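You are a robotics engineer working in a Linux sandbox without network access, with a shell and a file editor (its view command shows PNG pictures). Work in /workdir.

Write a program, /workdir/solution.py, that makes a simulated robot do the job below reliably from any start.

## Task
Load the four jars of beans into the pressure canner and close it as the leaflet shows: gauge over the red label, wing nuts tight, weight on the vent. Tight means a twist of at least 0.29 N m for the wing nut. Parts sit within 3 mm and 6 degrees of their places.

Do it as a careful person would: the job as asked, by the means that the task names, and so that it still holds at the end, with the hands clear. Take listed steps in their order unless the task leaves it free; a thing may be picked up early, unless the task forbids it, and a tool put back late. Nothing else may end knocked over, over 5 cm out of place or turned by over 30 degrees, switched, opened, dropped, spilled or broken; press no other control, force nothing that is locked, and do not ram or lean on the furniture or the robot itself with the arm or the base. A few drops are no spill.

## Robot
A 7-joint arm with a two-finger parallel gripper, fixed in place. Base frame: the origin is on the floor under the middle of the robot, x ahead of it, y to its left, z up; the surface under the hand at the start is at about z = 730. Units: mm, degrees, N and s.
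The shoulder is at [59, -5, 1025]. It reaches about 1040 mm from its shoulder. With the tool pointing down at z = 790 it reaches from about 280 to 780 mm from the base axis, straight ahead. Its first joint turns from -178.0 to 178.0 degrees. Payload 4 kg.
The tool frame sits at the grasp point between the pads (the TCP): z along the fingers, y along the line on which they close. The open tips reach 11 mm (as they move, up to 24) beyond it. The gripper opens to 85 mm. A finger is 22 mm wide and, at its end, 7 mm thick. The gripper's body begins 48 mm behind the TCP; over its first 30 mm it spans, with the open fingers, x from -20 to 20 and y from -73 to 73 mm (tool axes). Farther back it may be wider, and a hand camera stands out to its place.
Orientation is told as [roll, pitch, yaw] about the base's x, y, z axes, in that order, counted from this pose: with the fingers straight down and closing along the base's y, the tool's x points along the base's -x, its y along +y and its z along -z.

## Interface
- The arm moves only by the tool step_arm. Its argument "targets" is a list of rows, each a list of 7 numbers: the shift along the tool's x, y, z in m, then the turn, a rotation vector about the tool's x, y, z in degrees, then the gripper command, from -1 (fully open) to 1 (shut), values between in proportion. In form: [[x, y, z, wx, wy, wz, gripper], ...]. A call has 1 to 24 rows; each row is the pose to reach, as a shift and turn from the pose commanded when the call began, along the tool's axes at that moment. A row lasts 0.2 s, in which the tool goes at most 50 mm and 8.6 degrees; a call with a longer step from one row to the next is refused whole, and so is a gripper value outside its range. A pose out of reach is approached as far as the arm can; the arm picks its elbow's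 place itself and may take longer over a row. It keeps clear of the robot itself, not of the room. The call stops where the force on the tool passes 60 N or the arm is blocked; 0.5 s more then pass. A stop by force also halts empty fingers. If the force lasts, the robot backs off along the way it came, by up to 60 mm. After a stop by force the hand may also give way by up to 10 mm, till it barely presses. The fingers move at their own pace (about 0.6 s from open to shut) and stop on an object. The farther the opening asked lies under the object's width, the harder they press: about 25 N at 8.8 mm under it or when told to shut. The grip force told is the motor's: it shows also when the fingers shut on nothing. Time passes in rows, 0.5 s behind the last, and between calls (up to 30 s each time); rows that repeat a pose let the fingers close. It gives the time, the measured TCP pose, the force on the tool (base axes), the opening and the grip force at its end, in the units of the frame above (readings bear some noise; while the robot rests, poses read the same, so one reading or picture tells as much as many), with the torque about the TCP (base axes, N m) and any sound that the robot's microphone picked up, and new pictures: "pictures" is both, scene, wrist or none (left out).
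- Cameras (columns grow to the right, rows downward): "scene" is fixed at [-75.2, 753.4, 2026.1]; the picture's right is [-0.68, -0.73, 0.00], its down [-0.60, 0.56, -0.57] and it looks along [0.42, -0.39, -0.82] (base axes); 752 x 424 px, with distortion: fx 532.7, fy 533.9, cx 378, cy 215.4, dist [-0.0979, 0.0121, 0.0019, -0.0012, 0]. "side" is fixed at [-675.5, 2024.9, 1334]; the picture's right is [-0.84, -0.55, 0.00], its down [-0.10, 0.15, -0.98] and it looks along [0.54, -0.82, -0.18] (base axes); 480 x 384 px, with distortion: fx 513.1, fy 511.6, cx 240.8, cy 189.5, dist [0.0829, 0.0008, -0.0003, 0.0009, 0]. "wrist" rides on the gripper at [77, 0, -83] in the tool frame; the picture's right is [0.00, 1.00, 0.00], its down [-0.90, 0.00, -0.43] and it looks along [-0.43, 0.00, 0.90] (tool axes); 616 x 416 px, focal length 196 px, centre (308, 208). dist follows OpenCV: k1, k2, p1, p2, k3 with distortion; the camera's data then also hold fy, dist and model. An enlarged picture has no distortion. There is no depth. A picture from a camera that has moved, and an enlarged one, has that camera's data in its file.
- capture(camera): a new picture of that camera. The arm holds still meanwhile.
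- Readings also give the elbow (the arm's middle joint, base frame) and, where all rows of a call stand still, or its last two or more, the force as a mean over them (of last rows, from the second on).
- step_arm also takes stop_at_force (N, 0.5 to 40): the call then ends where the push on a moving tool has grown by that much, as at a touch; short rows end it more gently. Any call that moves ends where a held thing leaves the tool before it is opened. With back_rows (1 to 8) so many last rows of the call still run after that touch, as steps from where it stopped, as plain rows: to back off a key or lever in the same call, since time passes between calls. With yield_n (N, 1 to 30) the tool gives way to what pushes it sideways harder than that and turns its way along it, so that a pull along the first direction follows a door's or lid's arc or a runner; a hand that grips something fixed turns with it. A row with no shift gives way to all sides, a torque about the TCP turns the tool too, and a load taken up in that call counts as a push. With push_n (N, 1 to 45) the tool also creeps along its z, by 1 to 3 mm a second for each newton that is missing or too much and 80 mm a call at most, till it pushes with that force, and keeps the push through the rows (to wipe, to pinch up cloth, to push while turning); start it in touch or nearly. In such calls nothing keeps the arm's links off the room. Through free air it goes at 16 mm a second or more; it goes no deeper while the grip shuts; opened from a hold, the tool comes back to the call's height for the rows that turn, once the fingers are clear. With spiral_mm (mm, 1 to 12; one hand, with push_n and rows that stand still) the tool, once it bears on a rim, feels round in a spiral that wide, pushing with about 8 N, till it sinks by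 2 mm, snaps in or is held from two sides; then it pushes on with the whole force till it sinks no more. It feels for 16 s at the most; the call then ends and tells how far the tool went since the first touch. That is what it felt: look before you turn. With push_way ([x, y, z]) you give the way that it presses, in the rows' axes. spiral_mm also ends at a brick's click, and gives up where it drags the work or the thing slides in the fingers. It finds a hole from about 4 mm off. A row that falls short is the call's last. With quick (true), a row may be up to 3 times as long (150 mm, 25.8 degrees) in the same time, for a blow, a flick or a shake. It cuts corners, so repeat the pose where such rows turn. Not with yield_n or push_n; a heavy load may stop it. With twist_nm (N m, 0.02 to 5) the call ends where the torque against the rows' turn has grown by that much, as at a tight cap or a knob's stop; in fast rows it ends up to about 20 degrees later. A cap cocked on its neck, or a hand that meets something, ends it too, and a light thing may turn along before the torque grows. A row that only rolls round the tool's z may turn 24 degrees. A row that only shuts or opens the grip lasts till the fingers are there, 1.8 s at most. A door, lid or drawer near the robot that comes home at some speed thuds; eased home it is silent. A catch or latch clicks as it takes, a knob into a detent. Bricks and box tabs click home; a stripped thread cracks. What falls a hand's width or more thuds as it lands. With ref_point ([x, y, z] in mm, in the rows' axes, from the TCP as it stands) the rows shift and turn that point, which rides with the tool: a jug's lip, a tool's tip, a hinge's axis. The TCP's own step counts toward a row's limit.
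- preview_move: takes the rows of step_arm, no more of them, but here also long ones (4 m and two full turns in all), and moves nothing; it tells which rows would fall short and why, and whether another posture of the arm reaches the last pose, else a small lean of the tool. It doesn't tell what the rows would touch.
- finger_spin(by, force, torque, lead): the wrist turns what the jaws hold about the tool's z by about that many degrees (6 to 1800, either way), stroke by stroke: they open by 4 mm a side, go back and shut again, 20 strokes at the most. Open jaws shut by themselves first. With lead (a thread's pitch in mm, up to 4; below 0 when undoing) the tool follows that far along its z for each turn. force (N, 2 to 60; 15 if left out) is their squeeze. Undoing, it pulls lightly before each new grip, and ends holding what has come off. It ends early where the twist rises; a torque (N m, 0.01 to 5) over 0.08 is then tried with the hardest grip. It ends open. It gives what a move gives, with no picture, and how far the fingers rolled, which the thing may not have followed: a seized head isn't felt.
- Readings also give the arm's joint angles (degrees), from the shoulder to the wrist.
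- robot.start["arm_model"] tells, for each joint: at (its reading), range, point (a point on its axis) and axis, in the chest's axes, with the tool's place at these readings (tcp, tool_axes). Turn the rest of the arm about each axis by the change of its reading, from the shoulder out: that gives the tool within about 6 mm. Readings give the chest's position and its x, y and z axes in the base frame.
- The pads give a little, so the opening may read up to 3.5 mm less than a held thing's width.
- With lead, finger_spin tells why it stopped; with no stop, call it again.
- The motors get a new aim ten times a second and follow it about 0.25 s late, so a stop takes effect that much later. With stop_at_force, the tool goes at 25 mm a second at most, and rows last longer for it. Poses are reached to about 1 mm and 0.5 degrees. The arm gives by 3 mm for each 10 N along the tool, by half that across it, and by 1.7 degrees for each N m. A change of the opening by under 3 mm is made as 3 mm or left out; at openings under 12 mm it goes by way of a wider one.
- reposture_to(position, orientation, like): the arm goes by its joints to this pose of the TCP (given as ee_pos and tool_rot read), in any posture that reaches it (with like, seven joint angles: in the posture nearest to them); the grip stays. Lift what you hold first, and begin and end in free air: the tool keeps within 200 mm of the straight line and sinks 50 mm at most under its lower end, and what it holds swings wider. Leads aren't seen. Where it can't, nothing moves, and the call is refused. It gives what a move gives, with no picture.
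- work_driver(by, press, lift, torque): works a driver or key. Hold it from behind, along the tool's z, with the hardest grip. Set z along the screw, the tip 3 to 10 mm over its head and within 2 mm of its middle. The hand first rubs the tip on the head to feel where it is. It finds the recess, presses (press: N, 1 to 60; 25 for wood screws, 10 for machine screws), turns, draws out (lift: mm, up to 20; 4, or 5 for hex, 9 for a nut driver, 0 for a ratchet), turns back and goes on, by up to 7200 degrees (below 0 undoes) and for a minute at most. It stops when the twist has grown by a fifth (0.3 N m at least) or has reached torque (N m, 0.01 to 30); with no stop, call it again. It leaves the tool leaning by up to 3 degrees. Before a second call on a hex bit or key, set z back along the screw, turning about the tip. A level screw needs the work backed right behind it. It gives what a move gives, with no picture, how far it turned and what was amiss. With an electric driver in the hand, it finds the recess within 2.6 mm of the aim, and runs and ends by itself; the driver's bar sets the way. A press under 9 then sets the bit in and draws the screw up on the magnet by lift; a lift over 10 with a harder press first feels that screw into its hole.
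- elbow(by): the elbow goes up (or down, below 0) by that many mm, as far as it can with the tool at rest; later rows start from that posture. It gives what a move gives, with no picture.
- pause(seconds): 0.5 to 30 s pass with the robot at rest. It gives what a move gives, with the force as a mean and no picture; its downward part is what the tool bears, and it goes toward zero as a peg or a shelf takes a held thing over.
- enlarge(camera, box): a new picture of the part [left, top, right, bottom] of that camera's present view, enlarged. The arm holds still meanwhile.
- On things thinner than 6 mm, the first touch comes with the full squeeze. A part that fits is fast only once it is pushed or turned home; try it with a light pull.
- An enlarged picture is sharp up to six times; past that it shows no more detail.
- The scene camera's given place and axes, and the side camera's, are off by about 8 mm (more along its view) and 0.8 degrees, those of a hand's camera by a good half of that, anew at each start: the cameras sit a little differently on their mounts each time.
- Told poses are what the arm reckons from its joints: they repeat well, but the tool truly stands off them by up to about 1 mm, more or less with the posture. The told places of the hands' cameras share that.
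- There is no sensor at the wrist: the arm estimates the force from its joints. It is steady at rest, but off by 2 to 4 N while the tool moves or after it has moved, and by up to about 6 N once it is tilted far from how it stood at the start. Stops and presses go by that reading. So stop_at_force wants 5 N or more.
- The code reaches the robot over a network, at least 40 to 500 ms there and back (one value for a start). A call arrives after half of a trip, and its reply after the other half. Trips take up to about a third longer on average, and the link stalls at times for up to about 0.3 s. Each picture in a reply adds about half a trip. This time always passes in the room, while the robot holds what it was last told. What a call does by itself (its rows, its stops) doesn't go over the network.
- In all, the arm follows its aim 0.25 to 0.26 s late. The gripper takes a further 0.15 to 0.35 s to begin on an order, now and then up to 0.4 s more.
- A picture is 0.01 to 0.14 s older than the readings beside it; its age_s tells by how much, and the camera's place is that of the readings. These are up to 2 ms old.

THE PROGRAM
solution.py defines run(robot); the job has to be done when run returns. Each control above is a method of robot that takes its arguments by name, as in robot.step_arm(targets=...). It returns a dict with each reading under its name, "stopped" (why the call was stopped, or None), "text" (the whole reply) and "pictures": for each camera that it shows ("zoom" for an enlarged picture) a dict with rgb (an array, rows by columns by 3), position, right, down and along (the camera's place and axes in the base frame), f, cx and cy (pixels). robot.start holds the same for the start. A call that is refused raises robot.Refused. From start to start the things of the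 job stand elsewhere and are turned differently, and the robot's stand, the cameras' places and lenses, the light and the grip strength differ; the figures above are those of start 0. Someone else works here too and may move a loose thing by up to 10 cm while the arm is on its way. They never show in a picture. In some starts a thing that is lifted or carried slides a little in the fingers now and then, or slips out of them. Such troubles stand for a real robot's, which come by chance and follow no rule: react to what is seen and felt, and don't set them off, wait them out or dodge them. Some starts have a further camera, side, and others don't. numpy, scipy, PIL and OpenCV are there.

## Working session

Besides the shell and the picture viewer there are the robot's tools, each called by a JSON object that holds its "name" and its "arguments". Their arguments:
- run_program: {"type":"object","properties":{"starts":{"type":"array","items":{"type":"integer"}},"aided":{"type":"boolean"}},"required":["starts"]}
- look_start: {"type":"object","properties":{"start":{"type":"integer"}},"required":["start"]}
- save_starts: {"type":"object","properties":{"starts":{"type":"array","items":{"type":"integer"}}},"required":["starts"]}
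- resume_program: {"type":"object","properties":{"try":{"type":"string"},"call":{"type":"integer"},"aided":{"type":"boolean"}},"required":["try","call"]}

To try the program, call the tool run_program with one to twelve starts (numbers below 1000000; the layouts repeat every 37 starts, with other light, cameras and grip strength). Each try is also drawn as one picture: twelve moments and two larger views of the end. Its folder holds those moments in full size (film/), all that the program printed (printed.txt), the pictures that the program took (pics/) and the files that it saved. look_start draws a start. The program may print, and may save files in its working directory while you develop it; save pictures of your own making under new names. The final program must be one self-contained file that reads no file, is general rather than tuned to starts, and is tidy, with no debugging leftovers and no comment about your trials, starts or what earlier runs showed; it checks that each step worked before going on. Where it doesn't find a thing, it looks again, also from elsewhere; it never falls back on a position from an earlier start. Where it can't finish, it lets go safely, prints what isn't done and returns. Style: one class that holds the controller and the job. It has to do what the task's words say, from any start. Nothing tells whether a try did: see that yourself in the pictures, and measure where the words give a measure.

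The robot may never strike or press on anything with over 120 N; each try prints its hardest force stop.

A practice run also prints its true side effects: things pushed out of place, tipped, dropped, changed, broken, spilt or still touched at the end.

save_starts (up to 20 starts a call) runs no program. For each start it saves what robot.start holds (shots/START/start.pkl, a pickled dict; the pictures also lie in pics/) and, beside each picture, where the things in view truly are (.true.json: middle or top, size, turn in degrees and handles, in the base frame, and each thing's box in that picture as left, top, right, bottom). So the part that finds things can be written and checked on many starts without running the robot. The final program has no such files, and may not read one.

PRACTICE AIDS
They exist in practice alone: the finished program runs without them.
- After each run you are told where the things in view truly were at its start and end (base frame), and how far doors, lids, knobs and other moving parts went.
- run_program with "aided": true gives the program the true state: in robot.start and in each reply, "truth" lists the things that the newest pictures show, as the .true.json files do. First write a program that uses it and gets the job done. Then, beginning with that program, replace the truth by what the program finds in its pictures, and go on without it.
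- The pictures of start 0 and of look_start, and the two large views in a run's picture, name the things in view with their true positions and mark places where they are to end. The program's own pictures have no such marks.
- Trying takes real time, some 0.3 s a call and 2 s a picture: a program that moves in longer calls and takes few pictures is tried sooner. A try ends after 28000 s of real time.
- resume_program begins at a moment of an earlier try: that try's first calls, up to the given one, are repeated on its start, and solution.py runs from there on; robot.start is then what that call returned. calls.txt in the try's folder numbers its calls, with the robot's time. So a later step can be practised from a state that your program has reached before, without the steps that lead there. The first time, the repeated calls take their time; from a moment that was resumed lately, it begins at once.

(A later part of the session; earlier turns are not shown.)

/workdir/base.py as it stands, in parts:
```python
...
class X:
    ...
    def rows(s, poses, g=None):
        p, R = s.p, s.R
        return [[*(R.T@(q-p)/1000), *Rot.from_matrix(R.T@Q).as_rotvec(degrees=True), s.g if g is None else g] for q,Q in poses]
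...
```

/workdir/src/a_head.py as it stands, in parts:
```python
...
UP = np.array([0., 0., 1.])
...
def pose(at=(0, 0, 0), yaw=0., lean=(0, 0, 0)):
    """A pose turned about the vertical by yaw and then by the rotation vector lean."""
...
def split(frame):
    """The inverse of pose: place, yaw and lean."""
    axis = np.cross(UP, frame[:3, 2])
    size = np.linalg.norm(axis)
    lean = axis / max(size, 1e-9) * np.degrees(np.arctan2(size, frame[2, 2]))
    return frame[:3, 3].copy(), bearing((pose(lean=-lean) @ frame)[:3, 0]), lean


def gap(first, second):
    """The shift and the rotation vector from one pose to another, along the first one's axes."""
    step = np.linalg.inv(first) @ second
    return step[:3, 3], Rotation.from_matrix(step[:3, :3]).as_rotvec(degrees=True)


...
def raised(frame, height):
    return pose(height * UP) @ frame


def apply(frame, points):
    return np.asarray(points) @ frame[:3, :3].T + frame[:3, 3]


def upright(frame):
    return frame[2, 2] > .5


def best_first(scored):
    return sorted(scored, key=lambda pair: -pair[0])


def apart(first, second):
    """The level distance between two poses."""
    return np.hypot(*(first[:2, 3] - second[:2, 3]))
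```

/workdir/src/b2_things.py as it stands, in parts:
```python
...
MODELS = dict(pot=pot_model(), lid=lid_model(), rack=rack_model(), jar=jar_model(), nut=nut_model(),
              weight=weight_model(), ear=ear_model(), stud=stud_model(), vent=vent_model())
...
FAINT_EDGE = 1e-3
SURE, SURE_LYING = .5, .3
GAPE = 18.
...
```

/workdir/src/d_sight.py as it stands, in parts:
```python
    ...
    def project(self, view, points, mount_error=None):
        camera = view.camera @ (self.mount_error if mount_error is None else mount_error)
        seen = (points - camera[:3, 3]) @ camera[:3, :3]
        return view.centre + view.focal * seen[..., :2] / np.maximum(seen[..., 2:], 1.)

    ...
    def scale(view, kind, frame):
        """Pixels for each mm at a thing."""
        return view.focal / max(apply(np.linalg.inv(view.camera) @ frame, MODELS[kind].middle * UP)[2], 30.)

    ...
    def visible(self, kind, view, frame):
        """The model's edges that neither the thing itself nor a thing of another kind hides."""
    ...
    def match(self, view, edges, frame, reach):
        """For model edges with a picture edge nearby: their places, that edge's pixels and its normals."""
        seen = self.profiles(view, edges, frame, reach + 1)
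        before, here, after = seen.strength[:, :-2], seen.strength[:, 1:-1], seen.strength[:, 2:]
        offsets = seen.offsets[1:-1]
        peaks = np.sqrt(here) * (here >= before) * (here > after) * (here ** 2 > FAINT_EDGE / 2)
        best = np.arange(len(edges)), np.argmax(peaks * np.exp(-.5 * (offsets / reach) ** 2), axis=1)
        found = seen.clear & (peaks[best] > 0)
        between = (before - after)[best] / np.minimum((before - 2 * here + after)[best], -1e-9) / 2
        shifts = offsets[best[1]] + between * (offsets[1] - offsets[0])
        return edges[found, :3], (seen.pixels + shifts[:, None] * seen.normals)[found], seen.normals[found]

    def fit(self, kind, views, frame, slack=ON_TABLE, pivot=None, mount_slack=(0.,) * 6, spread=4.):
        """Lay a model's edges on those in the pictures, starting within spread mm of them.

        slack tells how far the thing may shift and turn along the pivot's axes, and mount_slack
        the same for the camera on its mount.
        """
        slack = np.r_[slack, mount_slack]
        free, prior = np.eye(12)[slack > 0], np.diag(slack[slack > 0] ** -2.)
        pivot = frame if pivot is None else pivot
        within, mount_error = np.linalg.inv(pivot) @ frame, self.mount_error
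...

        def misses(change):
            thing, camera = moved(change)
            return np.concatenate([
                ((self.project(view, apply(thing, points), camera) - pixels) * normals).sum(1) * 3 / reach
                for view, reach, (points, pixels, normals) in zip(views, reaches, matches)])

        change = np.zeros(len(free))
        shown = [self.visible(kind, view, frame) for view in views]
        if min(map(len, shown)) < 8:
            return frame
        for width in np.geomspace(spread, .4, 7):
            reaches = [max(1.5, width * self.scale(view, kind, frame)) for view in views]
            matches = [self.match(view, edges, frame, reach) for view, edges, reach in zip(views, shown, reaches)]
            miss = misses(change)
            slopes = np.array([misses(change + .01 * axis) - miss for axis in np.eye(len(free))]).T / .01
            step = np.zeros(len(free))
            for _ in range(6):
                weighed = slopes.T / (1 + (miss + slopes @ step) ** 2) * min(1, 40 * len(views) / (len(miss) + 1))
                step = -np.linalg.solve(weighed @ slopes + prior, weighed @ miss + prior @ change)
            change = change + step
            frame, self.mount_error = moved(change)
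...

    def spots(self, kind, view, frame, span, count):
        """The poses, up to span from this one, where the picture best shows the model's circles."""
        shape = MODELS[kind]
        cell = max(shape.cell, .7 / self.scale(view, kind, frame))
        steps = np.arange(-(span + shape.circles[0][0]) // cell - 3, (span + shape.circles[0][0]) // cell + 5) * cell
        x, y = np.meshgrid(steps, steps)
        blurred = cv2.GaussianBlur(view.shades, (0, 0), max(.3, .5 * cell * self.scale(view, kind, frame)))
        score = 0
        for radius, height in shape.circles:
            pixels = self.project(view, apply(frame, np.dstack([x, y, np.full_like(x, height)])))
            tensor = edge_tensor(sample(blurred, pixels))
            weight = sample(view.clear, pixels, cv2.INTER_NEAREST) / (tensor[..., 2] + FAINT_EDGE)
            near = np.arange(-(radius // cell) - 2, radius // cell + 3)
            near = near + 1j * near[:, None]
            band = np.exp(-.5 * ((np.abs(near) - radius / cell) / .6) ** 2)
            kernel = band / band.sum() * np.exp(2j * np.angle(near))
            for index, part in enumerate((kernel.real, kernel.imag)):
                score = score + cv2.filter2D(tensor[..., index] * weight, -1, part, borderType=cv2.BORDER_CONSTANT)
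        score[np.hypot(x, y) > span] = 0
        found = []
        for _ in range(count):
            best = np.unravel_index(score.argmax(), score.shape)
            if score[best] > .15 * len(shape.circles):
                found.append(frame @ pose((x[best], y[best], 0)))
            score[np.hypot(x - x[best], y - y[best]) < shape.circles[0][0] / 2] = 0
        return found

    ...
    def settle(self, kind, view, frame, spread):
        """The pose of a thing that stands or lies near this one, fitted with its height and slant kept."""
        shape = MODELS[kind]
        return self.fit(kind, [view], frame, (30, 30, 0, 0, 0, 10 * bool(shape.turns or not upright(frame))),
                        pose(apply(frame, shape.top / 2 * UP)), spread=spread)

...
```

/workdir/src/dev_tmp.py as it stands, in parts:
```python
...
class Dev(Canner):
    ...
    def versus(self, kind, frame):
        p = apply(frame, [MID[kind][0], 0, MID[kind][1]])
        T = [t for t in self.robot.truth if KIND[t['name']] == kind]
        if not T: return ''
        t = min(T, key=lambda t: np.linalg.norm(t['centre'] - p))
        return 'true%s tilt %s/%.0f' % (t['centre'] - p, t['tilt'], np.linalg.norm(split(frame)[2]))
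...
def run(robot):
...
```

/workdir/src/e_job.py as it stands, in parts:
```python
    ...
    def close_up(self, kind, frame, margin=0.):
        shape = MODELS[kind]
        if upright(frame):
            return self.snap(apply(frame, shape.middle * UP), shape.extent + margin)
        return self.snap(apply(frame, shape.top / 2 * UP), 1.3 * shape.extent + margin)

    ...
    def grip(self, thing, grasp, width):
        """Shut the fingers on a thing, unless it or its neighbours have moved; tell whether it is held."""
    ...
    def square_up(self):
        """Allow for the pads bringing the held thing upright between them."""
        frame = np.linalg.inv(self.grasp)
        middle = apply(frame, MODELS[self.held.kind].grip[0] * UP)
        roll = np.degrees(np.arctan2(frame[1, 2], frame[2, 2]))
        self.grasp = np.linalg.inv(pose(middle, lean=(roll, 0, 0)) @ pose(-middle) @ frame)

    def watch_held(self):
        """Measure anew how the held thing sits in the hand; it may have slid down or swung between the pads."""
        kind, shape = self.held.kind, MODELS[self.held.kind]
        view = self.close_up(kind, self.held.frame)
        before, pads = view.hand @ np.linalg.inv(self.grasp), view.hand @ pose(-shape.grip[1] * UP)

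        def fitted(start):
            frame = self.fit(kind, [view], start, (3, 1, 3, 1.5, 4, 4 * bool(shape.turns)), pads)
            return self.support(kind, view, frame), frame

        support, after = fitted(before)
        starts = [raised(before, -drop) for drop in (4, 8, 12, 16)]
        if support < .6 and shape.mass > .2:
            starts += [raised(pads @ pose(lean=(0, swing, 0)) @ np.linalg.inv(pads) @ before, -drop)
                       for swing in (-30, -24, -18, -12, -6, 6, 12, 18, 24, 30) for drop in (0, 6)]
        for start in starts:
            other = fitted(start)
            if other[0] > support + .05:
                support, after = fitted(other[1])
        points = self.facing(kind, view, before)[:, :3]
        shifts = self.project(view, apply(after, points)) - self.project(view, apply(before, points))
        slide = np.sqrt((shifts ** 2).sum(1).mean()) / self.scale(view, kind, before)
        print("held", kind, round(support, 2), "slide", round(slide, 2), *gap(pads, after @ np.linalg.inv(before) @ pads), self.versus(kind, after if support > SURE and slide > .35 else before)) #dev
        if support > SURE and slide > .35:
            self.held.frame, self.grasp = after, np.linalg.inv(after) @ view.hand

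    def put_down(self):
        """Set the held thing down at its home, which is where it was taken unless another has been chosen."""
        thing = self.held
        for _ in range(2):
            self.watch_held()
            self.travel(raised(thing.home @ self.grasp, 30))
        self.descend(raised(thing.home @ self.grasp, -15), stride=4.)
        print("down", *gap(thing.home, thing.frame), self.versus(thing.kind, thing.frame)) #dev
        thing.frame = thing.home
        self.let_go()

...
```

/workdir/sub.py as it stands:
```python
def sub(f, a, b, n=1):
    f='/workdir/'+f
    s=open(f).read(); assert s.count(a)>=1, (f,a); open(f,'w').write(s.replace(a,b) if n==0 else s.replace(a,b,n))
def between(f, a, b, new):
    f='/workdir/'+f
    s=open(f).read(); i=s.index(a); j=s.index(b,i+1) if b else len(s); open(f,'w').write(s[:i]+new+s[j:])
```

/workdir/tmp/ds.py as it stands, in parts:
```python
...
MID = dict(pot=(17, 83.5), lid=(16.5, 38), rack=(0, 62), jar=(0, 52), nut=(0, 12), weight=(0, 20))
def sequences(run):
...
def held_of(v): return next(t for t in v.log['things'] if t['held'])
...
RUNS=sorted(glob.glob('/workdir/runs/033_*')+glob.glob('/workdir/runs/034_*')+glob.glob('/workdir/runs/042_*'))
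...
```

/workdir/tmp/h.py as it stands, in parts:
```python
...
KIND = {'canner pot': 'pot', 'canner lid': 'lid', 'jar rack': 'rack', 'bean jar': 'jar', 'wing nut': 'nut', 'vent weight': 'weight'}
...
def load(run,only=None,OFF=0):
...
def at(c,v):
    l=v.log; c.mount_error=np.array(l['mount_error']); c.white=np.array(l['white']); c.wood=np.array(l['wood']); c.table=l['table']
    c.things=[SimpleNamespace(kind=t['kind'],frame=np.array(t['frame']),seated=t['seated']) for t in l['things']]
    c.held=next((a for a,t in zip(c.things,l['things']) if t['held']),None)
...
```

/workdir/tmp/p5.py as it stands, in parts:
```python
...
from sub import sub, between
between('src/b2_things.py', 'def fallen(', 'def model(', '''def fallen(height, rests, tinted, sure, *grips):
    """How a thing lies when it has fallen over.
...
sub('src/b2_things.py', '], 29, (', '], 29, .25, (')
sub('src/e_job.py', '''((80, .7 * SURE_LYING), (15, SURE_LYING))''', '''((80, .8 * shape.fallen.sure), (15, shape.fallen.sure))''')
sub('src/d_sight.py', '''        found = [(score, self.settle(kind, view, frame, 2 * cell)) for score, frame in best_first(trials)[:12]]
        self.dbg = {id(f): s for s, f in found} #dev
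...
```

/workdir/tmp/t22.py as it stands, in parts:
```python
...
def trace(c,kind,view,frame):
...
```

```bash
cd /workdir/tmp; cat > t23.py <<'E'
import pickle,numpy as np
np.set_printoptions(precision=1,suppress=True,linewidth=200)
out=pickle.load(open('t22.pkl','rb'))
for kind in ('nut','weight','jar','lid','rack'):
    print(kind)
    for x in out:
        if x[0]==kind and (x[3]<(.55 if kind in('nut','weight') else .4) or x[4]>x[3]+.05 or kind in('nut','weight') and np.linalg.norm(x[7])>1.5): print(' ',x[1],x[2],'k %.2f %.2f'%x[3:5],'true',x[5],round(x[6],1),'fit',x[7],x[8],'sup %.2f %.2f'%x[9:])
E
python3 t23.py
```

```text
nut
  s/033_start1 298 k 0.86 0.44 true [ 0.2  0.1 -0.1] -0.5 fit [ 1.5  0.1 -2.5] [-0.2 -2.4 -0.1] sup 0.58 0.58
  s/033_start1 431 k 0.58 0.70 true [-0.7  0.7 -0.3] -0.8 fit [ 0.4 -0.1  0.3] [-0.3 -0.5 -0.3] sup 0.72 0.72
  s/033_start1 439 k 0.46 0.77 true [ 0.4 -0.5 -0.9] 1.0 fit [0.3 0.  0.2] [0.1 0.4 0.4] sup 0.66 0.62
  s/033_start2 330 k 0.53 0.89 true [-0.4 -0.4 -0.3] -0.3 fit [0.1 0.  0.4] [ 0.4 -0.3  0.4] sup 0.68 0.64
  s/033_start2 606 k 0.67 0.83 true [ 0.1 -0.2 -0.8] -0.5 fit [ 0.2 -0.   0.3] [ 0.   0.3 -0.4] sup 0.68 0.65
  s/033_start6 442 k 0.65 0.78 true [1.6 0.2 0.2] 0.5 fit [ 0.4 -0.1  0.4] [-0.6 -0.3 -0. ] sup 0.73 0.72
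  s/033_start6 587 k 0.80 0.85 true [ 1.4 -0.   0.5] 0.4 fit [0.1 0.  0.1] [-0.1 -0.  -0.1] sup 0.73 0.72
  s/033_start9 264 k 0.20 0.54 true [ 0.8 -1.1 -0.5] 7.6 fit [ 0.2 -0.1  0.9] [-0.7 -0.3  6.1] sup 0.30 0.70
  s/033_start9 273 k 0.58 0.84 true [ 0.2  0.2 -0.6] 0.1 fit [-0.1 -0.  -0.2] [ 0.  -0.5  0.5] sup 0.66 0.64
  s/033_start9 411 k 0.70 0.77 true [ 0.9 -0.2 -0.2] -0.5 fit [0.5 0.  0.4] [ 0.5  0.4 -0.1] sup 0.66 0.65
  s/033_start9 540 k 0.62 0.71 true [ 1.1 -2.2  0.6] -0.3 fit [ 0.1 -0.4  0.6] [-0.6 -0.3  0.3] sup 0.67 0.65
  /034_start12 421 k 0.58 0.72 true [-1.  -0.5 -0.1] -0.1 fit [0.3 0.1 0.3] [-0.2 -0.3 -0.1] sup 0.65 0.63
  /034_start13 285 k 0.87 0.45 true [-0.6  0.1  0.1] -0.1 fit [-2.5 -0.4  1.8] [-0.7  4.7  0.3] sup 0.67 0.67
  /034_start13 564 k 0.54 0.80 true [-0.6 -0.1 -0. ] 0.6 fit [-0.1  0.1 -0.2] [0.8 1.3 0. ] sup 0.59 0.55
  /034_start14 277 k 0.65 0.70 true [-0.  -1.5  0. ] 0.5 fit [ 0.3 -0.   0.2] [-0.3 -0.6  0. ] sup 0.68 0.68
  /034_start14 285 k 0.72 0.80 true [-0.1  0.1 -0.4] 0.0 fit [0.4 0.  0.4] [ 0.1 -0.3 -0.3] sup 0.60 0.60
  /034_start14 417 k 0.69 0.74 true [ 0.6  0.5 -0.2] 0.5 fit [ 0.1 -0.1  0.1] [-0.1 -0.4  0.2] sup 0.68 0.68
  /034_start14 425 k 0.71 0.88 true [-0.7 -0.1 -0.3] 0.0 fit [ 0.1  0.1 -0.1] [ 0.5 -0.1  0.1] sup 0.61 0.62
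  /034_start14 558 k 0.74 0.84 true [ 1.  -0.   0.6] -0.1 fit [0.7 0.5 0.6] [ 0.7  0.4 -0.1] sup 0.68 0.67
  /034_start14 563 k 0.77 0.84 true [-0.1 -0.3 -0.4] 0.5 fit [-0.7 -0.5 -0.5] [-0.5  0.1  0. ] sup 0.69 0.69
  /034_start14 574 k 0.59 0.85 true [ 1.3  0.8 -0.6] -0.9 fit [-0.2  0.   0. ] [-0.1  1.4 -0.3] sup 0.63 0.64
  /034_start15 287 k 0.70 0.75 true [-2.   0.7  0.1] 0.4 fit [ 0.4 -0.   0.8] [-0.1  0.2 -0.3] sup 0.74 0.71
  /034_start15 292 k 0.79 0.85 true [ 0.6  0.1 -1.1] -0.0 fit [-0.3 -0.1 -0.5] [-0.1 -0.   0.1] sup 0.61 0.61
  /034_start15 564 k 0.19 0.83 true [-1.2  1.1 -1.6] -0.1 fit [-0.1 -0.1 -1.5] [0.6 0.2 0.1] sup 0.23 0.75
  /034_start17 268 k 0.83 0.91 true [-0.3  0.7 -0.4] 0.3 fit [ 0.   0.  -0.1] [ 0.  -0.6  0. ] sup 0.69 0.69
  /034_start17 416 k 0.70 0.80 true [-0.7 -0.2 -0.5] -0.5 fit [ 0.1 -0.1 -0.2] [-0.3 -0.1 -0.1] sup 0.69 0.68
  /034_start17 555 k 0.66 0.82 true [-0.6  0.2 -0.8] 0.0 fit [-0.2  0.  -0.1] [ 0.1 -0.2 -0.1] sup 0.69 0.73
  /034_start18 452 k 0.58 0.67 true [0.4 1.  0.4] -0.1 fit [0.2 0.  0.5] [ 0.2  0.7 -0.6] sup 0.66 0.66
  /034_start18 594 k 0.60 0.66 true [-0.2  2.1 -0.6] 0.4 fit [0.2 0.1 0. ] [ 0.5 -0.6 -0.1] sup 0.68 0.68
  /034_start19 319 k 0.41 0.84 true [-0.2 -0.6  0.2] -0.7 fit [0.2 0.2 0.4] [ 0.5 -1.3 -0.2] sup 0.65 0.65
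  /034_start19 453 k 0.23 0.63 true [ 1.3 -0.9  0.6] 10.2 fit [ 0.8 -0.1  1.1] [-0.2  0.  10.2] sup 0.31 0.64
  /034_start19 458 k 0.47 0.65 true [-0.5  0.3  0.1] 2.7 fit [-0.8  0.  -0.8] [-0.5  0.2  3.2] sup 0.53 0.57
  /034_start19 469 k 0.81 0.36 true [-0.2  0.3 -0.4] -0.8 fit [ 4.2 -0.8  3.5] [-0.5 -2.6  2.8] sup 0.57 0.43
  /034_start19 476 k 0.16 0.46 true [-0.2 -0.1  0.1] 9.0 fit [1.4 0.  2.4] [1.8 3.5 7.9] sup 0.29 0.45
  /034_start19 642 k 0.54 0.67 true [ 1.5 -0.3  0.3] -0.8 fit [0.1 0.2 0.3] [ 0.6  0.2 -0.1] sup 0.72 0.72
  /034_start47 290 k 0.78 0.89 true [ 0.2  0.4 -0.3] -0.5 fit [0.  0.  0.1] [-0.1  0.  -0.5] sup 0.61 0.63
  /034_start47 422 k 0.75 0.81 true [ 0.4 -0.4 -0.4] -0.1 fit [-0.  -0.  -0.1] [ 0.1 -0.2  0.2] sup 0.68 0.68
  /034_start47 437 k 0.88 0.93 true [ 0.4  0.9 -0.1] -0.0 fit [ 0.1 -0.  -0.1] [-0.1 -0.  -0.2] sup 0.68 0.70
  /042_start10 615 k 0.72 0.67 true [-0.5  0.6  0.3] 0.4 fit [ 1.9  0.  -0.9] [ 0.1 -5.8  0.3] sup 0.68 0.64
  /042_start10 620 k 0.91 0.67 true [ 0.3  0.3 -0.3] 0.6 fit [-0.1  0.2 -1.6] [ 1.1  1.4 -0. ] sup 0.66 0.66
  /042_start16 301 k 0.79 0.85 true [ 0.4  0.1 -0.4] 0.6 fit [0.  0.  0.2] [0.2 0.  0.6] sup 0.65 0.62
  /042_start16 461 k 0.75 0.85 true [ 0.1 -0.2  0.3] -0.0 fit [-0.4 -0.  -0.5] [ 0.2 -0.2 -0.8] sup 0.63 0.64
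  /042_start37 439 k 0.84 0.90 true [-0.2  0.8 -0. ] 0.5 fit [ 0.   0.  -0.1] [ 0.2 -0.5 -0.1] sup 0.71 0.72
  /042_start37 724 k 0.71 0.84 true [ 0.4  0.1 -0.1] 0.9 fit [-0.4  0.2 -0.1] [0.3 0.9 0.3] sup 0.77 0.77
  /042_start37 735 k 0.90 0.76 true [ 0.3 -0.4 -0.1] 0.1 fit [ 1.4 -0.3  1.1] [ 0.4 -0.7 -0.2] sup 0.70 0.68
  /042_start38 566 k 0.77 0.82 true [0.2 1.5 0.4] -0.5 fit [ 0.4 -0.   0.4] [-0.2 -0.1  0.2] sup 0.70 0.70
  /042_start39 466 k 0.18 0.61 true [-1.1 -1.2  0.1] 7.7 fit [0.  0.  0.7] [-0.  -0.3  7.8] sup 0.32 0.73
  /042_start39 475 k 0.83 0.90 true [ 0.1 -0.8 -0.5] 0.6 fit [-0.1  0.  -0.1] [0.1 0.1 0.3] sup 0.68 0.68
  /042_start39 607 k 0.55 0.64 true [ 0.4 -1.9  0.2] 0.1 fit [ 0.4 -0.   0.6] [-0.3  0.2  0.1] sup 0.69 0.66
  /042_start39 612 k 0.18 0.72 true [-0.7  0.4  0.5] -9.0 fit [-0.4  0.1 -0. ] [ 0.1  0.4 -9.6] sup 0.30 0.67
  /042_start39 615 k 0.56 0.85 true [ 0.7 -0.5 -0.9] -1.3 fit [-0.3 -0.  -0.2] [-0.   1.  -1.3] sup 0.68 0.63
  /042_start44 306 k 0.26 0.77 true [0.3 0.2 1. ] 5.4 fit [-0.  -0.   0.4] [0.3 0.1 5.6] sup 0.37 0.70
  /042_start44 311 k 0.76 0.83 true [ 0.  -0.2 -0.1] 0.4 fit [ 0.  -0.1  0.2] [-0.2  0.3  0.2] sup 0.70 0.69
  /042_start44 453 k 0.70 0.81 true [-1.1  0.3 -0.5] 0.5 fit [ 0.1  0.  -0. ] [-0.  -0.1  0.1] sup 0.54 0.54
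  /042_start44 460 k 0.70 0.62 true [-0.2  0.3 -0.3] -0.1 fit [-1.8  0.2  2.1] [ 0.4  1.9 -0.4] sup 0.54 0.57
  /042_start44 467 k 0.45 0.74 true [-0.7 -0.1 -0.5] 0.5 fit [ 0.2 -0.  -0.4] [-0.1  0.6  0.7] sup 0.55 0.52
weight
  s/033_start2 767 k 0.53 0.74 true [0.7 0.6 0. ] -1.0 fit [-0.4  0.   0.5] [0.2 1.5 0. ] sup 0.78 0.79
  s/033_start6 727 k 0.71 0.76 true [ 1.5 -0.7  0.3] -0.0 fit [-0.1  0.  -0.1] [0.  0.2 0. ] sup 0.84 0.84
  s/033_start6 735 k 0.74 0.82 true [-0.1  0.1 -0.3] 0.6 fit [-0.   0.  -0.3] [-0.1 -0.2  0. ] sup 0.87 0.87
  s/033_start8 734 k 0.90 0.96 true [0.6 0.2 0. ] -0.3 fit [ 0.   0.  -0.3] [ 0.1 -0.5 -0. ] sup 0.80 0.79
  s/033_start9 681 k 0.40 0.35 true [ 0.6 -1.3 -0.9] 3.8 fit [1.6 0.2 2.1] [ 0.3  1.9 -0. ] sup 0.62 0.65
  s/033_start9 686 k 0.73 0.38 true [-0.9  0.3 -0.7] -0.4 fit [-1.7  0.1 -3.7] [ 0.1 -1.6  0. ] sup 0.59 0.71
  /034_start13 697 k 0.64 0.91 true [-0.5  0.6 -0.5] -0.0 fit [-0.3 -0.  -0.5] [0.1 0.1 0. ] sup 0.87 0.88
  /034_start13 702 k 0.88 0.96 true [-0.1 -0.1  0.7] 0.1 fit [ 0.1 -0.   0.3] [-0.1  0.1 -0. ] sup 0.83 0.82
  /034_start13 705 k 0.80 0.88 true [ 0.3 -0.2 -0.5] -0.0 fit [ 0.1  0.1 -0.3] [ 0.2 -0.5  0. ] sup 0.91 0.91
  /034_start14 717 k 0.77 0.90 true [-0.1  0.4  0.5] -0.6 fit [ 0.  -0.1 -0.4] [-0.5 -0.4 -0. ] sup 0.80 0.80
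  /034_start15 709 k 0.71 0.56 true [-0.   1.2 -0.3] -4.8 fit [0.8 0.3 1.8] [-0.3  1.1  0. ] sup 0.74 0.78
  /034_start15 714 k 0.77 0.62 true [ 0.1 -0.8  0.2] 0.0 fit [-0.6 -0.2 -1.6] [ 0.2 -0.8  0. ] sup 0.75 0.76
  /034_start17 685 k 0.64 0.82 true [-0.2 -0.2  0.7] 0.1 fit [-0.3  0.  -0.8] [-0.  -0.1 -0. ] sup 0.78 0.78
  /034_start18 737 k 0.67 0.75 true [1.6 1.8 0.8] -0.3 fit [ 0.3 -0.2  0.7] [ 0.3  0.3 -0. ] sup 0.73 0.76
  /042_start16 747 k 0.72 0.78 true [-0.4  0.  -0. ] -0.5 fit [-0.2  0.  -0.6] [ 0.  -0.7 -0. ] sup 0.79 0.78
  /042_start37 1068 k 0.53 0.68 true [ 0.2 -2.7 -0.3] -56.2 fit [ 0.1 -0.2  0.6] [-0.5 -0.4  0.7] sup 0.78 0.77
  /042_start39 888 k 0.75 0.85 true [ 0.2 -1.3 -0.2] -0.5 fit [0.2 0.  0.4] [ 0.1  0.2 -0. ] sup 0.70 0.70
jar
  s/033_start1 146 k 0.49 0.56 true [-1.1 -0.4  0.4] 0.0 fit [-0.3 -1.   0.2] [-0.7  0.2  0. ] sup 0.68 0.70
  s/033_start1 181 k 0.50 0.72 true [ 0.9 -0.3 -0.1] -0.0 fit [0.1 1.1 0.1] [ 0.8 -0.2  0. ] sup 0.75 0.75
  s/033_start1 211 k 0.45 0.78 true [0.8 1.2 0.3] -0.0 fit [ 1.3  1.1 -0.2] [ 0.8 -1.   0. ] sup 0.77 0.79
  s/033_start2 196 k 0.52 0.69 true [ 0.8 -0.7  0.5] 0.9 fit [-0.6  0.8  0.2] [ 0.5  0.3 -0.1] sup 0.81 0.78
  s/033_start2 218 k 0.69 0.82 true [ 1.1 -0.7 -0.4] 0.2 fit [ 0.   0.4 -0.1] [ 0.3 -0.  -0. ] sup 0.76 0.77
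  s/033_start6 148 k 0.70 0.78 true [-0.8 -1.2 -0.1] 0.6 fit [ 0.1  0.  -0.1] [ 0.  -0.1 -0. ] sup 0.68 0.69
  s/033_start8 153 k 0.55 0.65 true [0.1 0.2 0.2] -0.3 fit [-0.4  0.2  0. ] [0.2 0.2 0. ] sup 0.77 0.76
  s/033_start9 106 k 0.40 0.53 true [-0.2  0.  -0.5] 0.1 fit [ 0.6 -1.3 -0.1] [-0.9 -0.4 -0.1] sup 0.69 0.70
  s/033_start9 129 k 0.23 0.34 true [-0.6  2.7 -5.9] 6.1 fit [-3.2 -1.1  0.5] [-2.1  2.4  0.4] sup 0.38 0.67
  /034_start12 116 k 0.54 0.64 true [-0.6 -0.2 -0.4] -0.6 fit [ 0.1 -0.   0.3] [-0.1  0.1 -0. ] sup 0.70 0.69
  /034_start12 216 k 0.74 0.84 true [ 0.  -0.  -0.1] 0.5 fit [0.3 0.6 0.1] [ 0.3 -0.2 -0. ] sup 0.81 0.80
  /034_start13 180 k 0.75 0.81 true [-0.2  0.3 -0.2] 0.3 fit [-0.4  0.2  0.3] [-0.   0.2 -0. ] sup 0.79 0.80
  /034_start15 109 k 0.61 0.67 true [ 0.3 -0.5  0. ] 0.0 fit [ 0.1  0.2 -0. ] [ 0.1 -0.   0. ] sup 0.78 0.78
  /034_start15 197 k 0.26 0.37 true [ 0.5  1.2 -5.2] -3.7 fit [-2.1 -1.7  0.1] [-3.1  1.8 -0.2] sup 0.32 0.64
  /034_start16 174 k 0.19 0.64 true [ 0.7  0.  -2.8] 3.1 fit [ 1.8  1.4 -3.4] [ 0.9 -1.4  0.3] sup 0.31 0.80
  /034_start16 215 k 0.23 0.62 true [-0.1  0.8 -2. ] 2.8 fit [-0.  -0.4 -1.5] [-0.4  0.1 -0. ] sup 0.36 0.70
  /034_start19 142 k 0.18 0.38 true [-0.6  0.1 -6.1] 2.6 fit [-1.9  0.2  1.9] [-1.6  1.5  0.3] sup 0.41 0.59
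  /034_start19 180 k 0.16 0.40 true [ 2.  -0.8 -8.4] -0.2 fit [ 0.4 -0.4 -0.8] [-2.3  0.7  0.1] sup 0.25 0.63
  /034_start44 157 k 0.24 0.71 true [-2.7 -0.  -2.8] -0.3 fit [-1.1 -3.7 -3.4] [-2.7  0.9  0. ] sup 0.40 0.79
  /034_start44 161 k 0.77 0.82 true [ 0.3 -0.3 -0. ] 0.0 fit [ 0.1  0.3 -0. ] [ 0.3 -0.1 -0. ] sup 0.77 0.77
  /034_start44 186 k 0.76 0.82 true [ 1.1 -0.4  0.3] 0.1 fit [-0.2 -0.2 -0. ] [-0.1  0.2 -0. ] sup 0.80 0.80
  /034_start44 219 k 0.24 0.77 true [-1.3  1.1 -1.6] -2.8 fit [ 0.2 -0.9 -1.6] [-0.7 -0.   0.1] sup 0.42 0.76
  /034_start47 107 k 0.49 0.59 true [-0.7 -0.1  0.6] -0.5 fit [-0.5 -0.6 -0. ] [-0.3  0.3  0. ] sup 0.71 0.71
  /034_start47 130 k 0.76 0.83 true [ 0.  -0.4  0.9] -0.2 fit [0.1 0.2 0.5] [ 0. -0. -0.] sup 0.77 0.77
  /042_start16 162 k 0.15 0.38 true [ 0.1 -0.  -4.7] -2.2 fit [-0.9 -4.7  1.5] [-5.4  0.5 -0.2] sup 0.29 0.63
  /042_start16 198 k 0.20 0.73 true [-0.7  1.2 -2.4] 4.5 fit [ 0.9 -1.4 -1.8] [-1.1 -0.9 -0. ] sup 0.32 0.81
  /042_start37 146 k 0.21 0.45 true [-2.   1.5 -2.5] 0.1 fit [ 0.4 -1.1 -1.6] [-1.   0.1 -0.2] sup 0.62 0.83
  /042_start37 179 k 0.72 0.82 true [-0.3  1.3 -0.5] -0.5 fit [ 0.5  0.5 -0.3] [ 0.3 -0.4 -0. ] sup 0.80 0.80
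  /042_start37 189 k 0.55 0.60 true [0.3 0.5 0.3] -0.0 fit [-0.  -0.7 -0. ] [-0.4 -0.1  0.1] sup 0.82 0.83
  /042_start37 374 k 0.79 0.88 true [-0.5 -0.5  0.3] -0.7 fit [0.8 0.3 0.2] [ 0.2 -0.3 -0. ] sup 0.84 0.83
  /042_start39 307 k 0.18 0.32 true [ 0.8 -2.1 -4.3] 1.2 fit [2.8 1.3 0.3] [ 0.8 -2.2 -0.3] sup 0.45 0.51
  /042_start39 339 k 0.23 0.65 true [ 0.7 -0.6 -2. ] -6.0 fit [ 1.2  0.9 -1.5] [ 0.4 -0.7  0. ] sup 0.58 0.79
  /042_start39 370 k 0.29 0.64 true [ 0.1  0.4 -0.6] -4.0 fit [ 0.1  0.3 -1.7] [ 0.2 -0.1 -0. ] sup 0.52 0.79
  /042_start44 127 k 0.56 0.68 true [-0.3 -0.3 -0.6] 2.7 fit [ 0.5  1.1 -0.3] [ 0.7 -0.4 -0.1] sup 0.77 0.74
  /042_start44 132 k 0.28 0.37 true [-2.4  0.5 -2.5] 2.1 fit [-0.3  3.1 -1. ] [ 0.5 -0.  -0. ] sup 0.38 0.60
  /042_start44 168 k 0.17 0.29 true [ -2.   -0.5 -10. ] -0.4 fit [ 1.7 -1.5 -3.9] [-0.4 -1.4 -0.3] sup 0.38 0.40
  /042_start44 202 k 0.24 0.68 true [ 2.3 -0.2 -2.8] -4.5 fit [-0.2 -0.4 -2.8] [-0.3  0.2 -0. ] sup 0.38 0.79
  /042_start44 233 k 0.75 0.81 true [-0.   0.6 -0.4] 0.0 fit [ 0.4 -0.1 -0. ] [-0.  -0.2  0. ] sup 0.78 0.78
lid
  s/033_start1 259 k 0.61 0.79 true [-0.4 -0.5 -0.6] 0.7 fit [ 0.2 -0.2 -0.1] [-0.4 -0.6 -0. ] sup 0.72 0.71
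  s/033_start2 280 k 0.57 0.70 true [-2.2  2.9  1.1] -0.6 fit [ 0.   0.4 -0.9] [ 0.5 -0.6 -0.1] sup 0.78 0.78
  s/033_start2 287 k 0.46 0.80 true [ 0.2 -0.5 -0.7] -0.0 fit [0.2 0.4 0.3] [ 0.1 -0.2 -0. ] sup 0.71 0.71
  s/033_start6 276 k 0.61 0.79 true [-1.1  0.1 -1. ] -0.3 fit [-0.2 -0.1 -0. ] [-0.1  0.2  0.2] sup 0.67 0.68
  s/033_start8 278 k 0.64 0.76 true [-0.9  0.7 -0.9] -0.6 fit [-0.1 -0.   0.3] [-0.1  0.2 -0.2] sup 0.78 0.78
  /034_start12 254 k 0.58 0.71 true [2.4 1.9 0.1] -0.7 fit [ 0.   0.3 -0.2] [-0.1 -0.3 -0.1] sup 0.74 0.74
  /034_start12 261 k 0.74 0.81 true [-0.5  0.  -0.5] 0.2 fit [-0.1 -0.3 -0. ] [-0.   0.  -0.1] sup 0.71 0.72
  /034_start13 248 k 0.64 0.76 true [-0.3  2.  -0.3] 0.2 fit [-0.   0.3 -0.7] [ 0.3 -0.1 -0. ] sup 0.81 0.82
  /034_start15 247 k 0.61 0.78 true [ 0.2  0.5 -0.6] 0.1 fit [0.1 0.1 0.2] [ 0.7 -0.1  0. ] sup 0.65 0.67
  /034_start16 250 k 0.14 0.71 true [-0.4 -1.9 -3.7] 0.3 fit [-0.2 -0.1 -2.7] [-0.1 -0.1  0. ] sup 0.46 0.76
  /034_start16 258 k 0.73 0.80 true [-0.  -0.2 -0.1] 0.0 fit [0.2 0.  0.2] [-0.1 -0.2 -0.1] sup 0.68 0.67
  /034_start17 239 k 0.57 0.66 true [0.4 1.5 0.8] 0.1 fit [0.3 0.6 0.4] [-0.1  0.3  0.1] sup 0.72 0.73
  /034_start18 283 k 0.54 0.68 true [ 0.7  2.7 -0.8] -0.1 fit [ 0.5 -0.1 -0.1] [ 0. -0.  0.] sup 0.75 0.74
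  /034_start19 272 k 0.55 0.65 true [ 0.  -1.3 -0.1] 0.4 fit [ 0.2 -0.1  0.1] [ 0.  -0.1  0. ] sup 0.69 0.69
  /034_start19 280 k 0.56 0.69 true [ 0.4  0.4 -0.4] 0.5 fit [ 0.3 -0.  -0. ] [-0.  -0.3  0.2] sup 0.68 0.66
  /034_start44 264 k 0.19 0.21 true [-0.1 -0.1 -7.1] 0.4 fit [-0.1 -0.6 -0.2] [0.5 0.5 0.4] sup 0.24 0.25
  /034_start44 277 k 0.19 0.25 true [ 2.7 -1.2 -5.3] 1.0 fit [-1.2 -0.1  3.9] [ 0.3  0.8 -0.2] sup 0.22 0.27
  /034_start44 327 k 0.31 0.37 true [ 2.6 -1.1 -2.6] -0.9 fit [-0.1 -3.8 -2.4] [-2.1 -0.1  0.6] sup 0.22 0.42
  /034_start44 438 k 0.75 0.83 true [ 0.3 -0.1  0. ] 0.2 fit [ 0.   0.1 -0.3] [ 0.2 -0.  -0.1] sup 0.69 0.71
  /042_start37 409 k 0.09 0.21 true [  0.1   0.1 -12.8] 0.3 fit [-0.5  2.5  4. ] [1.9 1.3 0.1] sup 0.12 0.22
  /042_start38 257 k 0.60 0.82 true [-0.3  0.1 -0.4] -0.7 fit [ 0.1 -0.5 -0. ] [-0.3 -0.1  0.1] sup 0.64 0.64
  /042_start39 434 k 0.19 0.43 true [-2.7 -1.4 -5. ] -0.1 fit [ 1.  -0.6 -1.4] [-0.3 -1.3 -0.2] sup 0.37 0.60
  /042_start44 284 k 0.59 0.84 true [ 0.4  0.2 -0.5] 0.1 fit [-0.2 -0.3 -0.1] [-0.3  0.2  0.1] sup 0.70 0.72
rack
  s/033_start1 75 k 0.55 0.64 true [-0.6  0.6  0.1] 0.0 fit [-0.4 -0.1 -0.1] [-0.4  0.3  0.1] sup 0.83 0.86
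  /033_start10 69 k 0.65 0.76 true [0.  0.3 0.6] -0.0 fit [0.4 0.4 0.2] [ 0.3 -0.2  0.1] sup 0.85 0.88
  s/033_start2 91 k 0.46 0.88 true [ 0.8 -0.2 -0.8] -0.5 fit [0.7 0.4 0.1] [ 0.2 -0.3 -0. ] sup 0.75 0.80
  s/033_start8 81 k 0.34 0.94 true [ 0.1  0.4 -0.3] 0.7 fit [-0.8  0.6 -0.6] [0.3 0.4 0.1] sup 0.68 0.82
  s/033_start9 75 k 0.56 0.74 true [-0.2  0.3 -0.2] 0.0 fit [-0.5 -0.2  0.2] [0.  0.2 0. ] sup 0.81 0.85
  /034_start15 71 k 0.42 0.86 true [-1.2  0.6 -3.1] 0.5 fit [-0.4 -0.1 -3.1] [-0.1  0.2  0.2] sup 0.62 0.79
  /034_start16 80 k 0.82 0.90 true [-0.9  0.   0.7] -0.0 fit [-0.1  0.4  0.4] [0.4 0.1 0. ] sup 0.87 0.88
  /034_start17 74 k 0.81 0.88 true [-0.5  0.2 -0.1] 0.1 fit [0.2 0.3 0.3] [ 0.2 -0.1 -0. ] sup 0.83 0.83
  /034_start44 83 k 0.83 0.89 true [-0.3  0.6  0.3] -0.0 fit [ 0.2 -0.1  0.3] [ 0. -0.  0.] sup 0.85 0.86
  /034_start47 69 k 0.72 0.86 true [-0.2 -0.2  0. ] 0.0 fit [0.4 0.3 0.3] [ 0.2 -0.4  0. ] sup 0.86 0.86
  /042_start10 71 k 0.64 0.78 true [-0.3  0.  -0.3] 0.4 fit [-0.  -0.4  0.1] [-0.3  0.1  0. ] sup 0.84 0.86
  /042_start37 83 k 0.19 0.92 true [-0.7  0.3 -4.3] -0.2 fit [-0.1 -0.1 -4.3] [-0.1  0.  -0.1] sup 0.42 0.79
  /042_start38 69 k 0.54 0.89 true [0.  0.6 0.2] 1.0 fit [0.  0.7 0.1] [ 0.7 -0.2  0.1] sup 0.80 0.87
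  /042_start39 63 k 0.14 0.25 true [-0.5  0.2 -3.2] -5.4 fit [-0.6 -0.8 -3.5] [-0.6  0.8 -0.4] sup 0.13 0.15
  /042_start44 77 k 0.17 0.90 true [-4.7  1.  -6.2] -0.0 fit [-0.3 -0.9 -7.3] [1.2 0.2 0.2] sup 0.21 0.83
  /042_start44 86 k 0.26 0.28 true [ -8.4   0.7 -20.4] 0.5 fit [ 0.4 -2.  -7.3] [-1.7 -0.   0.3] sup 0.20 0.29
```

```bash
cd /workdir; python3 - <<'E'
from sub import *
f='src/d_sight.py'
sub(f,'''"""For model edges with a picture edge nearby: their places, that edge's pixels and its normals."""''','''"""The model edges that have a picture edge nearby, that edge's pixels and its normals."""''')
sub(f,"return edges[found, :3], (seen.pixels","return edges[found], (seen.pixels")
sub(f,"mount_slack=(0.,) * 6, spread=4.):","mount_slack=(0.,) * 6, spread=4., edges=None):")
sub(f,'''"""Lay a model's edges on those in the pictures, starting within spread mm of them.''','''"""Lay a model's edges, or the given ones, on those in the pictures, starting within spread mm of them.''')
sub(f,"apply(thing, points), camera)","apply(thing, rows[:, :3]), camera)")
sub(f,"for view, reach, (points, pixels, normals) in","for view, reach, (rows, pixels, normals) in")
sub(f,"shown = [self.visible(kind, view, frame) for view in views]","shown = [self.visible(kind, view, frame) if edges is None else edges for view in views]")
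sub(f,"self.match(view, edges, frame, reach) for view, edges, reach in zip","self.match(view, rows, frame, reach) for view, rows, reach in zip")
sub(f,'''    def spots(self''','''    def trace(self, kind, view, frame):
        """A thing's edges as this picture shows them: the model's, each moved onto the nearest picture edge."""
        edges, pixels, _ = self.match(
            view, self.visible(kind, view, frame), frame, max(1.5, .5 * self.scale(view, kind, frame)))
        camera = np.linalg.inv(frame) @ view.camera @ self.mount_error
        depth = apply(np.linalg.inv(camera), edges[:, :3])[:, 2:]
        edges[:, :3] = apply(camera, np.hstack([(pixels - view.centre) / view.focal * depth, depth]))
        return edges

    def likeness(self, view, edges, frame):
        """The share of traced edges that a picture shows just where this pose puts them."""
        found, pixels, normals = self.match(view, edges, frame, 1.5)
        misses = ((self.project(view, apply(frame, found[:, :3])) - pixels) * normals).sum(1)
        return (np.abs(misses) < .7).sum() / len(edges)

    def spots(self''')
f='src/e_job.py'
between(f,"    def watch_held(self):","    def put_down(self):",'''    def watch_held(self):
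        """Measure anew how the held thing sits in the hand, where it may slide, swing and turn; tell if it could."""
        thing, shape = self.held, MODELS[self.held.kind]
        view = self.close_up(thing.kind, thing.frame)
        before, pads = view.hand @ np.linalg.inv(self.grasp), view.hand @ pose(-shape.grip[1] * UP)
        play = 1 if shape.post else 3

        def fitted(start):
            frame = self.fit(thing.kind, [view], start, (play, play / 3, play, 1.5, 4, 4 * bool(shape.turns)), pads,
                             spread=1 + play, edges=thing.edges)
            return self.likeness(view, thing.edges, frame), frame

        unmoved = self.likeness(view, thing.edges, before)
        likeness, after = fitted(before)
        n = 0 #dev
        for swing, turn, drop in itertools.product((0, -8, 8, -16, 16, -24, 24), (0, -8, 8), range(0, 9, 1)):
            if max(unmoved, likeness) < .55 and (shape.turns or not turn):
                n += 1 #dev
                start = pads @ pose(yaw=turn, lean=(0, swing, 0)) @ np.linalg.inv(pads) @ before
                other = fitted(raised(start, -play * drop))
                if other[0] > likeness:
                    likeness, after = best_first([other, fitted(other[1])])[0]
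        print("held", thing.kind, round(max(unmoved, likeness), 2), "was", round(unmoved, 2), n, *gap(pads, after @ np.linalg.inv(before) @ pads), self.versus(thing.kind, after if likeness > max(unmoved + .1, SURE_HELD) else before)) #dev
        if likeness > max(unmoved + .1, SURE_HELD):
            thing.frame, self.grasp = after, np.linalg.inv(after) @ view.hand
        return max(unmoved, likeness) > SURE_HELD

''')
sub('src/b2_things.py',"SURE, SURE_LYING = .5, .3","SURE, SURE_LYING, SURE_HELD = .5, .3, .35")
E
cd tmp; cat > t24.py <<'E'
from ds import *
import h,time
from multiprocessing import Pool
def do(run):
    c,S=sequences(run); out=[]; L=[]
    h.print=lambda *a:L.append(a)
    c.versus=lambda *a:''
    for s in S:
        if 'measure grip' not in s[0].tag: continue
        H=held_of(s[1]); kind=H['kind']; a=s[0]; at(c,a)
        thing=min([t for t in c.things if t.kind==kind],key=lambda t:apart(t.frame,a.hand))
        thing.frame=c.settle(kind,a,thing.frame,3.); thing.edges=c.trace(kind,a,thing.frame)
        c.grasp=np.linalg.inv(thing.frame)@a.hand; c.held=thing
        if upright(thing.frame): c.square_up()
        old=None
        for i,v in enumerate(s[1:]):
            at(c,v); c.held=thing; thing.frame=v.hand@np.linalg.inv(c.grasp)
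            c.close_up=lambda *a:v
            t0=time.time(); ok=c.watch_held(); dt=time.time()-t0
            T=[t for t in v.log['truth'] if KIND.get(t['name'])==kind]
            if not T: continue
            def err(f):
                p=apply(f,[MID[kind][0],0,MID[kind][1]]); t=min(T,key=lambda t:np.linalg.norm(t['centre']-p))
                return np.r_[t['centre']-p,t['tilt']-np.linalg.norm(split(f)[2])]
            oldf=v.hand@np.linalg.inv(s[i+2].hand)@np.array(held_of(s[i+2])['frame']) if i+2<len(s) else None
            out.append((kind,run[-12:],v.log['call'],ok,L[-1][2],L[-1][4],L[-1][5],err(thing.frame),None if oldf is None else err(oldf),dt))
    return out
if __name__=='__main__':
    out=sum(Pool(2).map(do,RUNS),[]); pickle.dump(out,open('t24.pkl','wb'))
E
cat > t25.py <<'E'
import pickle,numpy as np
np.set_printoptions(precision=1,suppress=True,linewidth=200)
out=pickle.load(open('t24.pkl','rb'))
for kind in ('nut','weight','jar','lid','rack'):
    o=[x for x in out if x[0]==kind]; p=[x for x in o if x[8] is not None]
    print(kind,len(o),np.histogram([x[4] for x in o],np.arange(0,1.01,.1))[0],'rms new',np.sqrt(np.mean([x[7]**2 for x in p],0)),'old',np.sqrt(np.mean([x[8]**2 for x in p],0)),'multi',sum(x[6]>0 for x in o),'time',round(max(x[9] for x in o),1))
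    k=0
    for x in o:
        if (not x[3] or abs(x[7][2])>2 or abs(x[7][3])>3.5) and k<22: k+=1; print('  ',*x[1:9])
E
time python3 t24.py; python3 t25.py
```

```text
nut 291 [  0   0   0   0   1   9  63 119  85  14] rms new [1.3 1.2 0.5 0.4] old [1.1 1.4 1.3 1.2] multi 8 time 1.1
weight 80 [ 0  0  0  0  0  2  8 33 24 13] rms new [1.1 1.1 0.5 0.3] old [1.2 1.2 1.  0.8] multi 1 time 0.2
jar 338 [  0   0   0   0   4  26  88 117  89  14] rms new [1.1 1.2 0.6 0.3] old [1.1 1.3 1.  0.5] multi 24 time 0.4
lid 117 [ 0  0  6  5 14  6 22 13 30 21] rms new [ 1.4  3.8 20.4  4.3] old [2.3 1.9 6.5 4.2] multi 32 time 1.2
   s/033_start2 280 True 0.75 0.56 0 [ 0.  -0.5  2.2  0. ] [-0.3 -0.   1.7 -0.2]
   s/033_start2 284 True 0.77 0.77 0 [ 0.6 -0.2  2.2  0.8] [0.2 0.2 1.5 0.9]
   /034_start19 263 True 0.9 0.89 0 [-0.3 -0.5  2.8 -0.1] [ 0.2 -0.   0.6 -0.2]
   /034_start19 272 True 0.61 0.5 0 [ 1.4  1.1  2.6 -0.5] [ 1.2  0.9  1.  -0.4]
   /034_start19 276 True 0.64 0.63 0 [ 1.8  1.6  2.3 -0.6] [ 1.6  1.8  0.8 -0.5]
   /034_start44 264 True 0.55 0.2 82 [-0.8 -0.8 -4.   1.1] [-3.6  1.3 -6.  16.9]
   /034_start44 274 True 0.49 0.18 189 [ 0.3 -3.7 16.3 -0.6] [-0.4 -1.6  0.9  0.6]
   /034_start44 277 True 0.4 0.14 189 [ 3.  -6.1 16.8 -3.7] [-2.2  2.1 -3.9 12.4]
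   /034_start44 282 True 0.49 0.15 189 [-1.8 -3.3 15.8 -4.4] [-1.4  0.8 -3.4  5.8]
   /034_start44 285 True 0.49 0.12 189 [-0.7 -3.4 14.9 -4.3] [-0.5  1.2 -4.7  7.8]
   /034_start44 288 True 0.49 0.18 189 [-1.  -3.9 14.5 -4. ] [-1.9  1.1 -4.2  7.1]
   /034_start44 291 True 0.51 0.12 189 [ 0.7 -3.6 11.4 -2.4] [-1.4  2.1 -5.1  9.8]
   /034_start44 295 True 0.5 0.18 189 [ 0.7 -3.1 11.9 -2.7] [-1.   1.8 -5.   5.5]
   /034_start44 298 True 0.49 0.17 189 [ 0.3 -4.1 11.7 -3. ] [-1.9  2.  -5.7  7.7]
   /034_start44 303 True 0.5 0.17 189 [ 2.6 -5.  21.5 -5.8] [-0.5  1.1 -6.5  5.8]
   /034_start44 315 True 0.37 0.14 189 [ 0.5 -1.7 20.8  4.8] [ -2.    4.4 -10.   11.9]
   /034_start44 319 True 0.44 0.21 189 [ 1.3 -7.1 23.9 -3.8] [-4.   2.3 -9.5  9.8]
   /034_start44 324 True 0.41 0.26 189 [ 1.8 -7.7 44.  -7.5] [-2.7 -1.3 -7.4  1.9]
   /034_start44 327 False 0.29 0.21 189 [-0.9 -4.  42.3 -5. ] [-3.4  1.8 -9.1  5. ]
   /034_start44 331 False 0.3 0.19 189 [-2.  -1.9 40.9 -4. ] [ -3.    3.6 -10.8   5.4]
   /034_start44 334 True 0.36 0.14 189 [  2.9  -7.8  35.6 -10.9] [ -3.3   3.1 -11.    4.8]
   /034_start44 339 True 0.42 0.31 189 [ 2.7 -6.8 30.8 -7.9] [ -2.7   3.  -11.    5.7]
rack 120 [ 0  0  0  0  0  0  6 23 34 57] rms new [1.3 1.2 0.6 0.3] old [1.  1.1 5.2 0.3] multi 3 time 0.1
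   /034_start14 84 True 0.85 0.83 0 [ 1.5 -0.4  2.1  0.4] [ 1.3 -0.2  1.   0.4]
real	0m59.603s
user	1m31.239s
sys	0m4.448s
```

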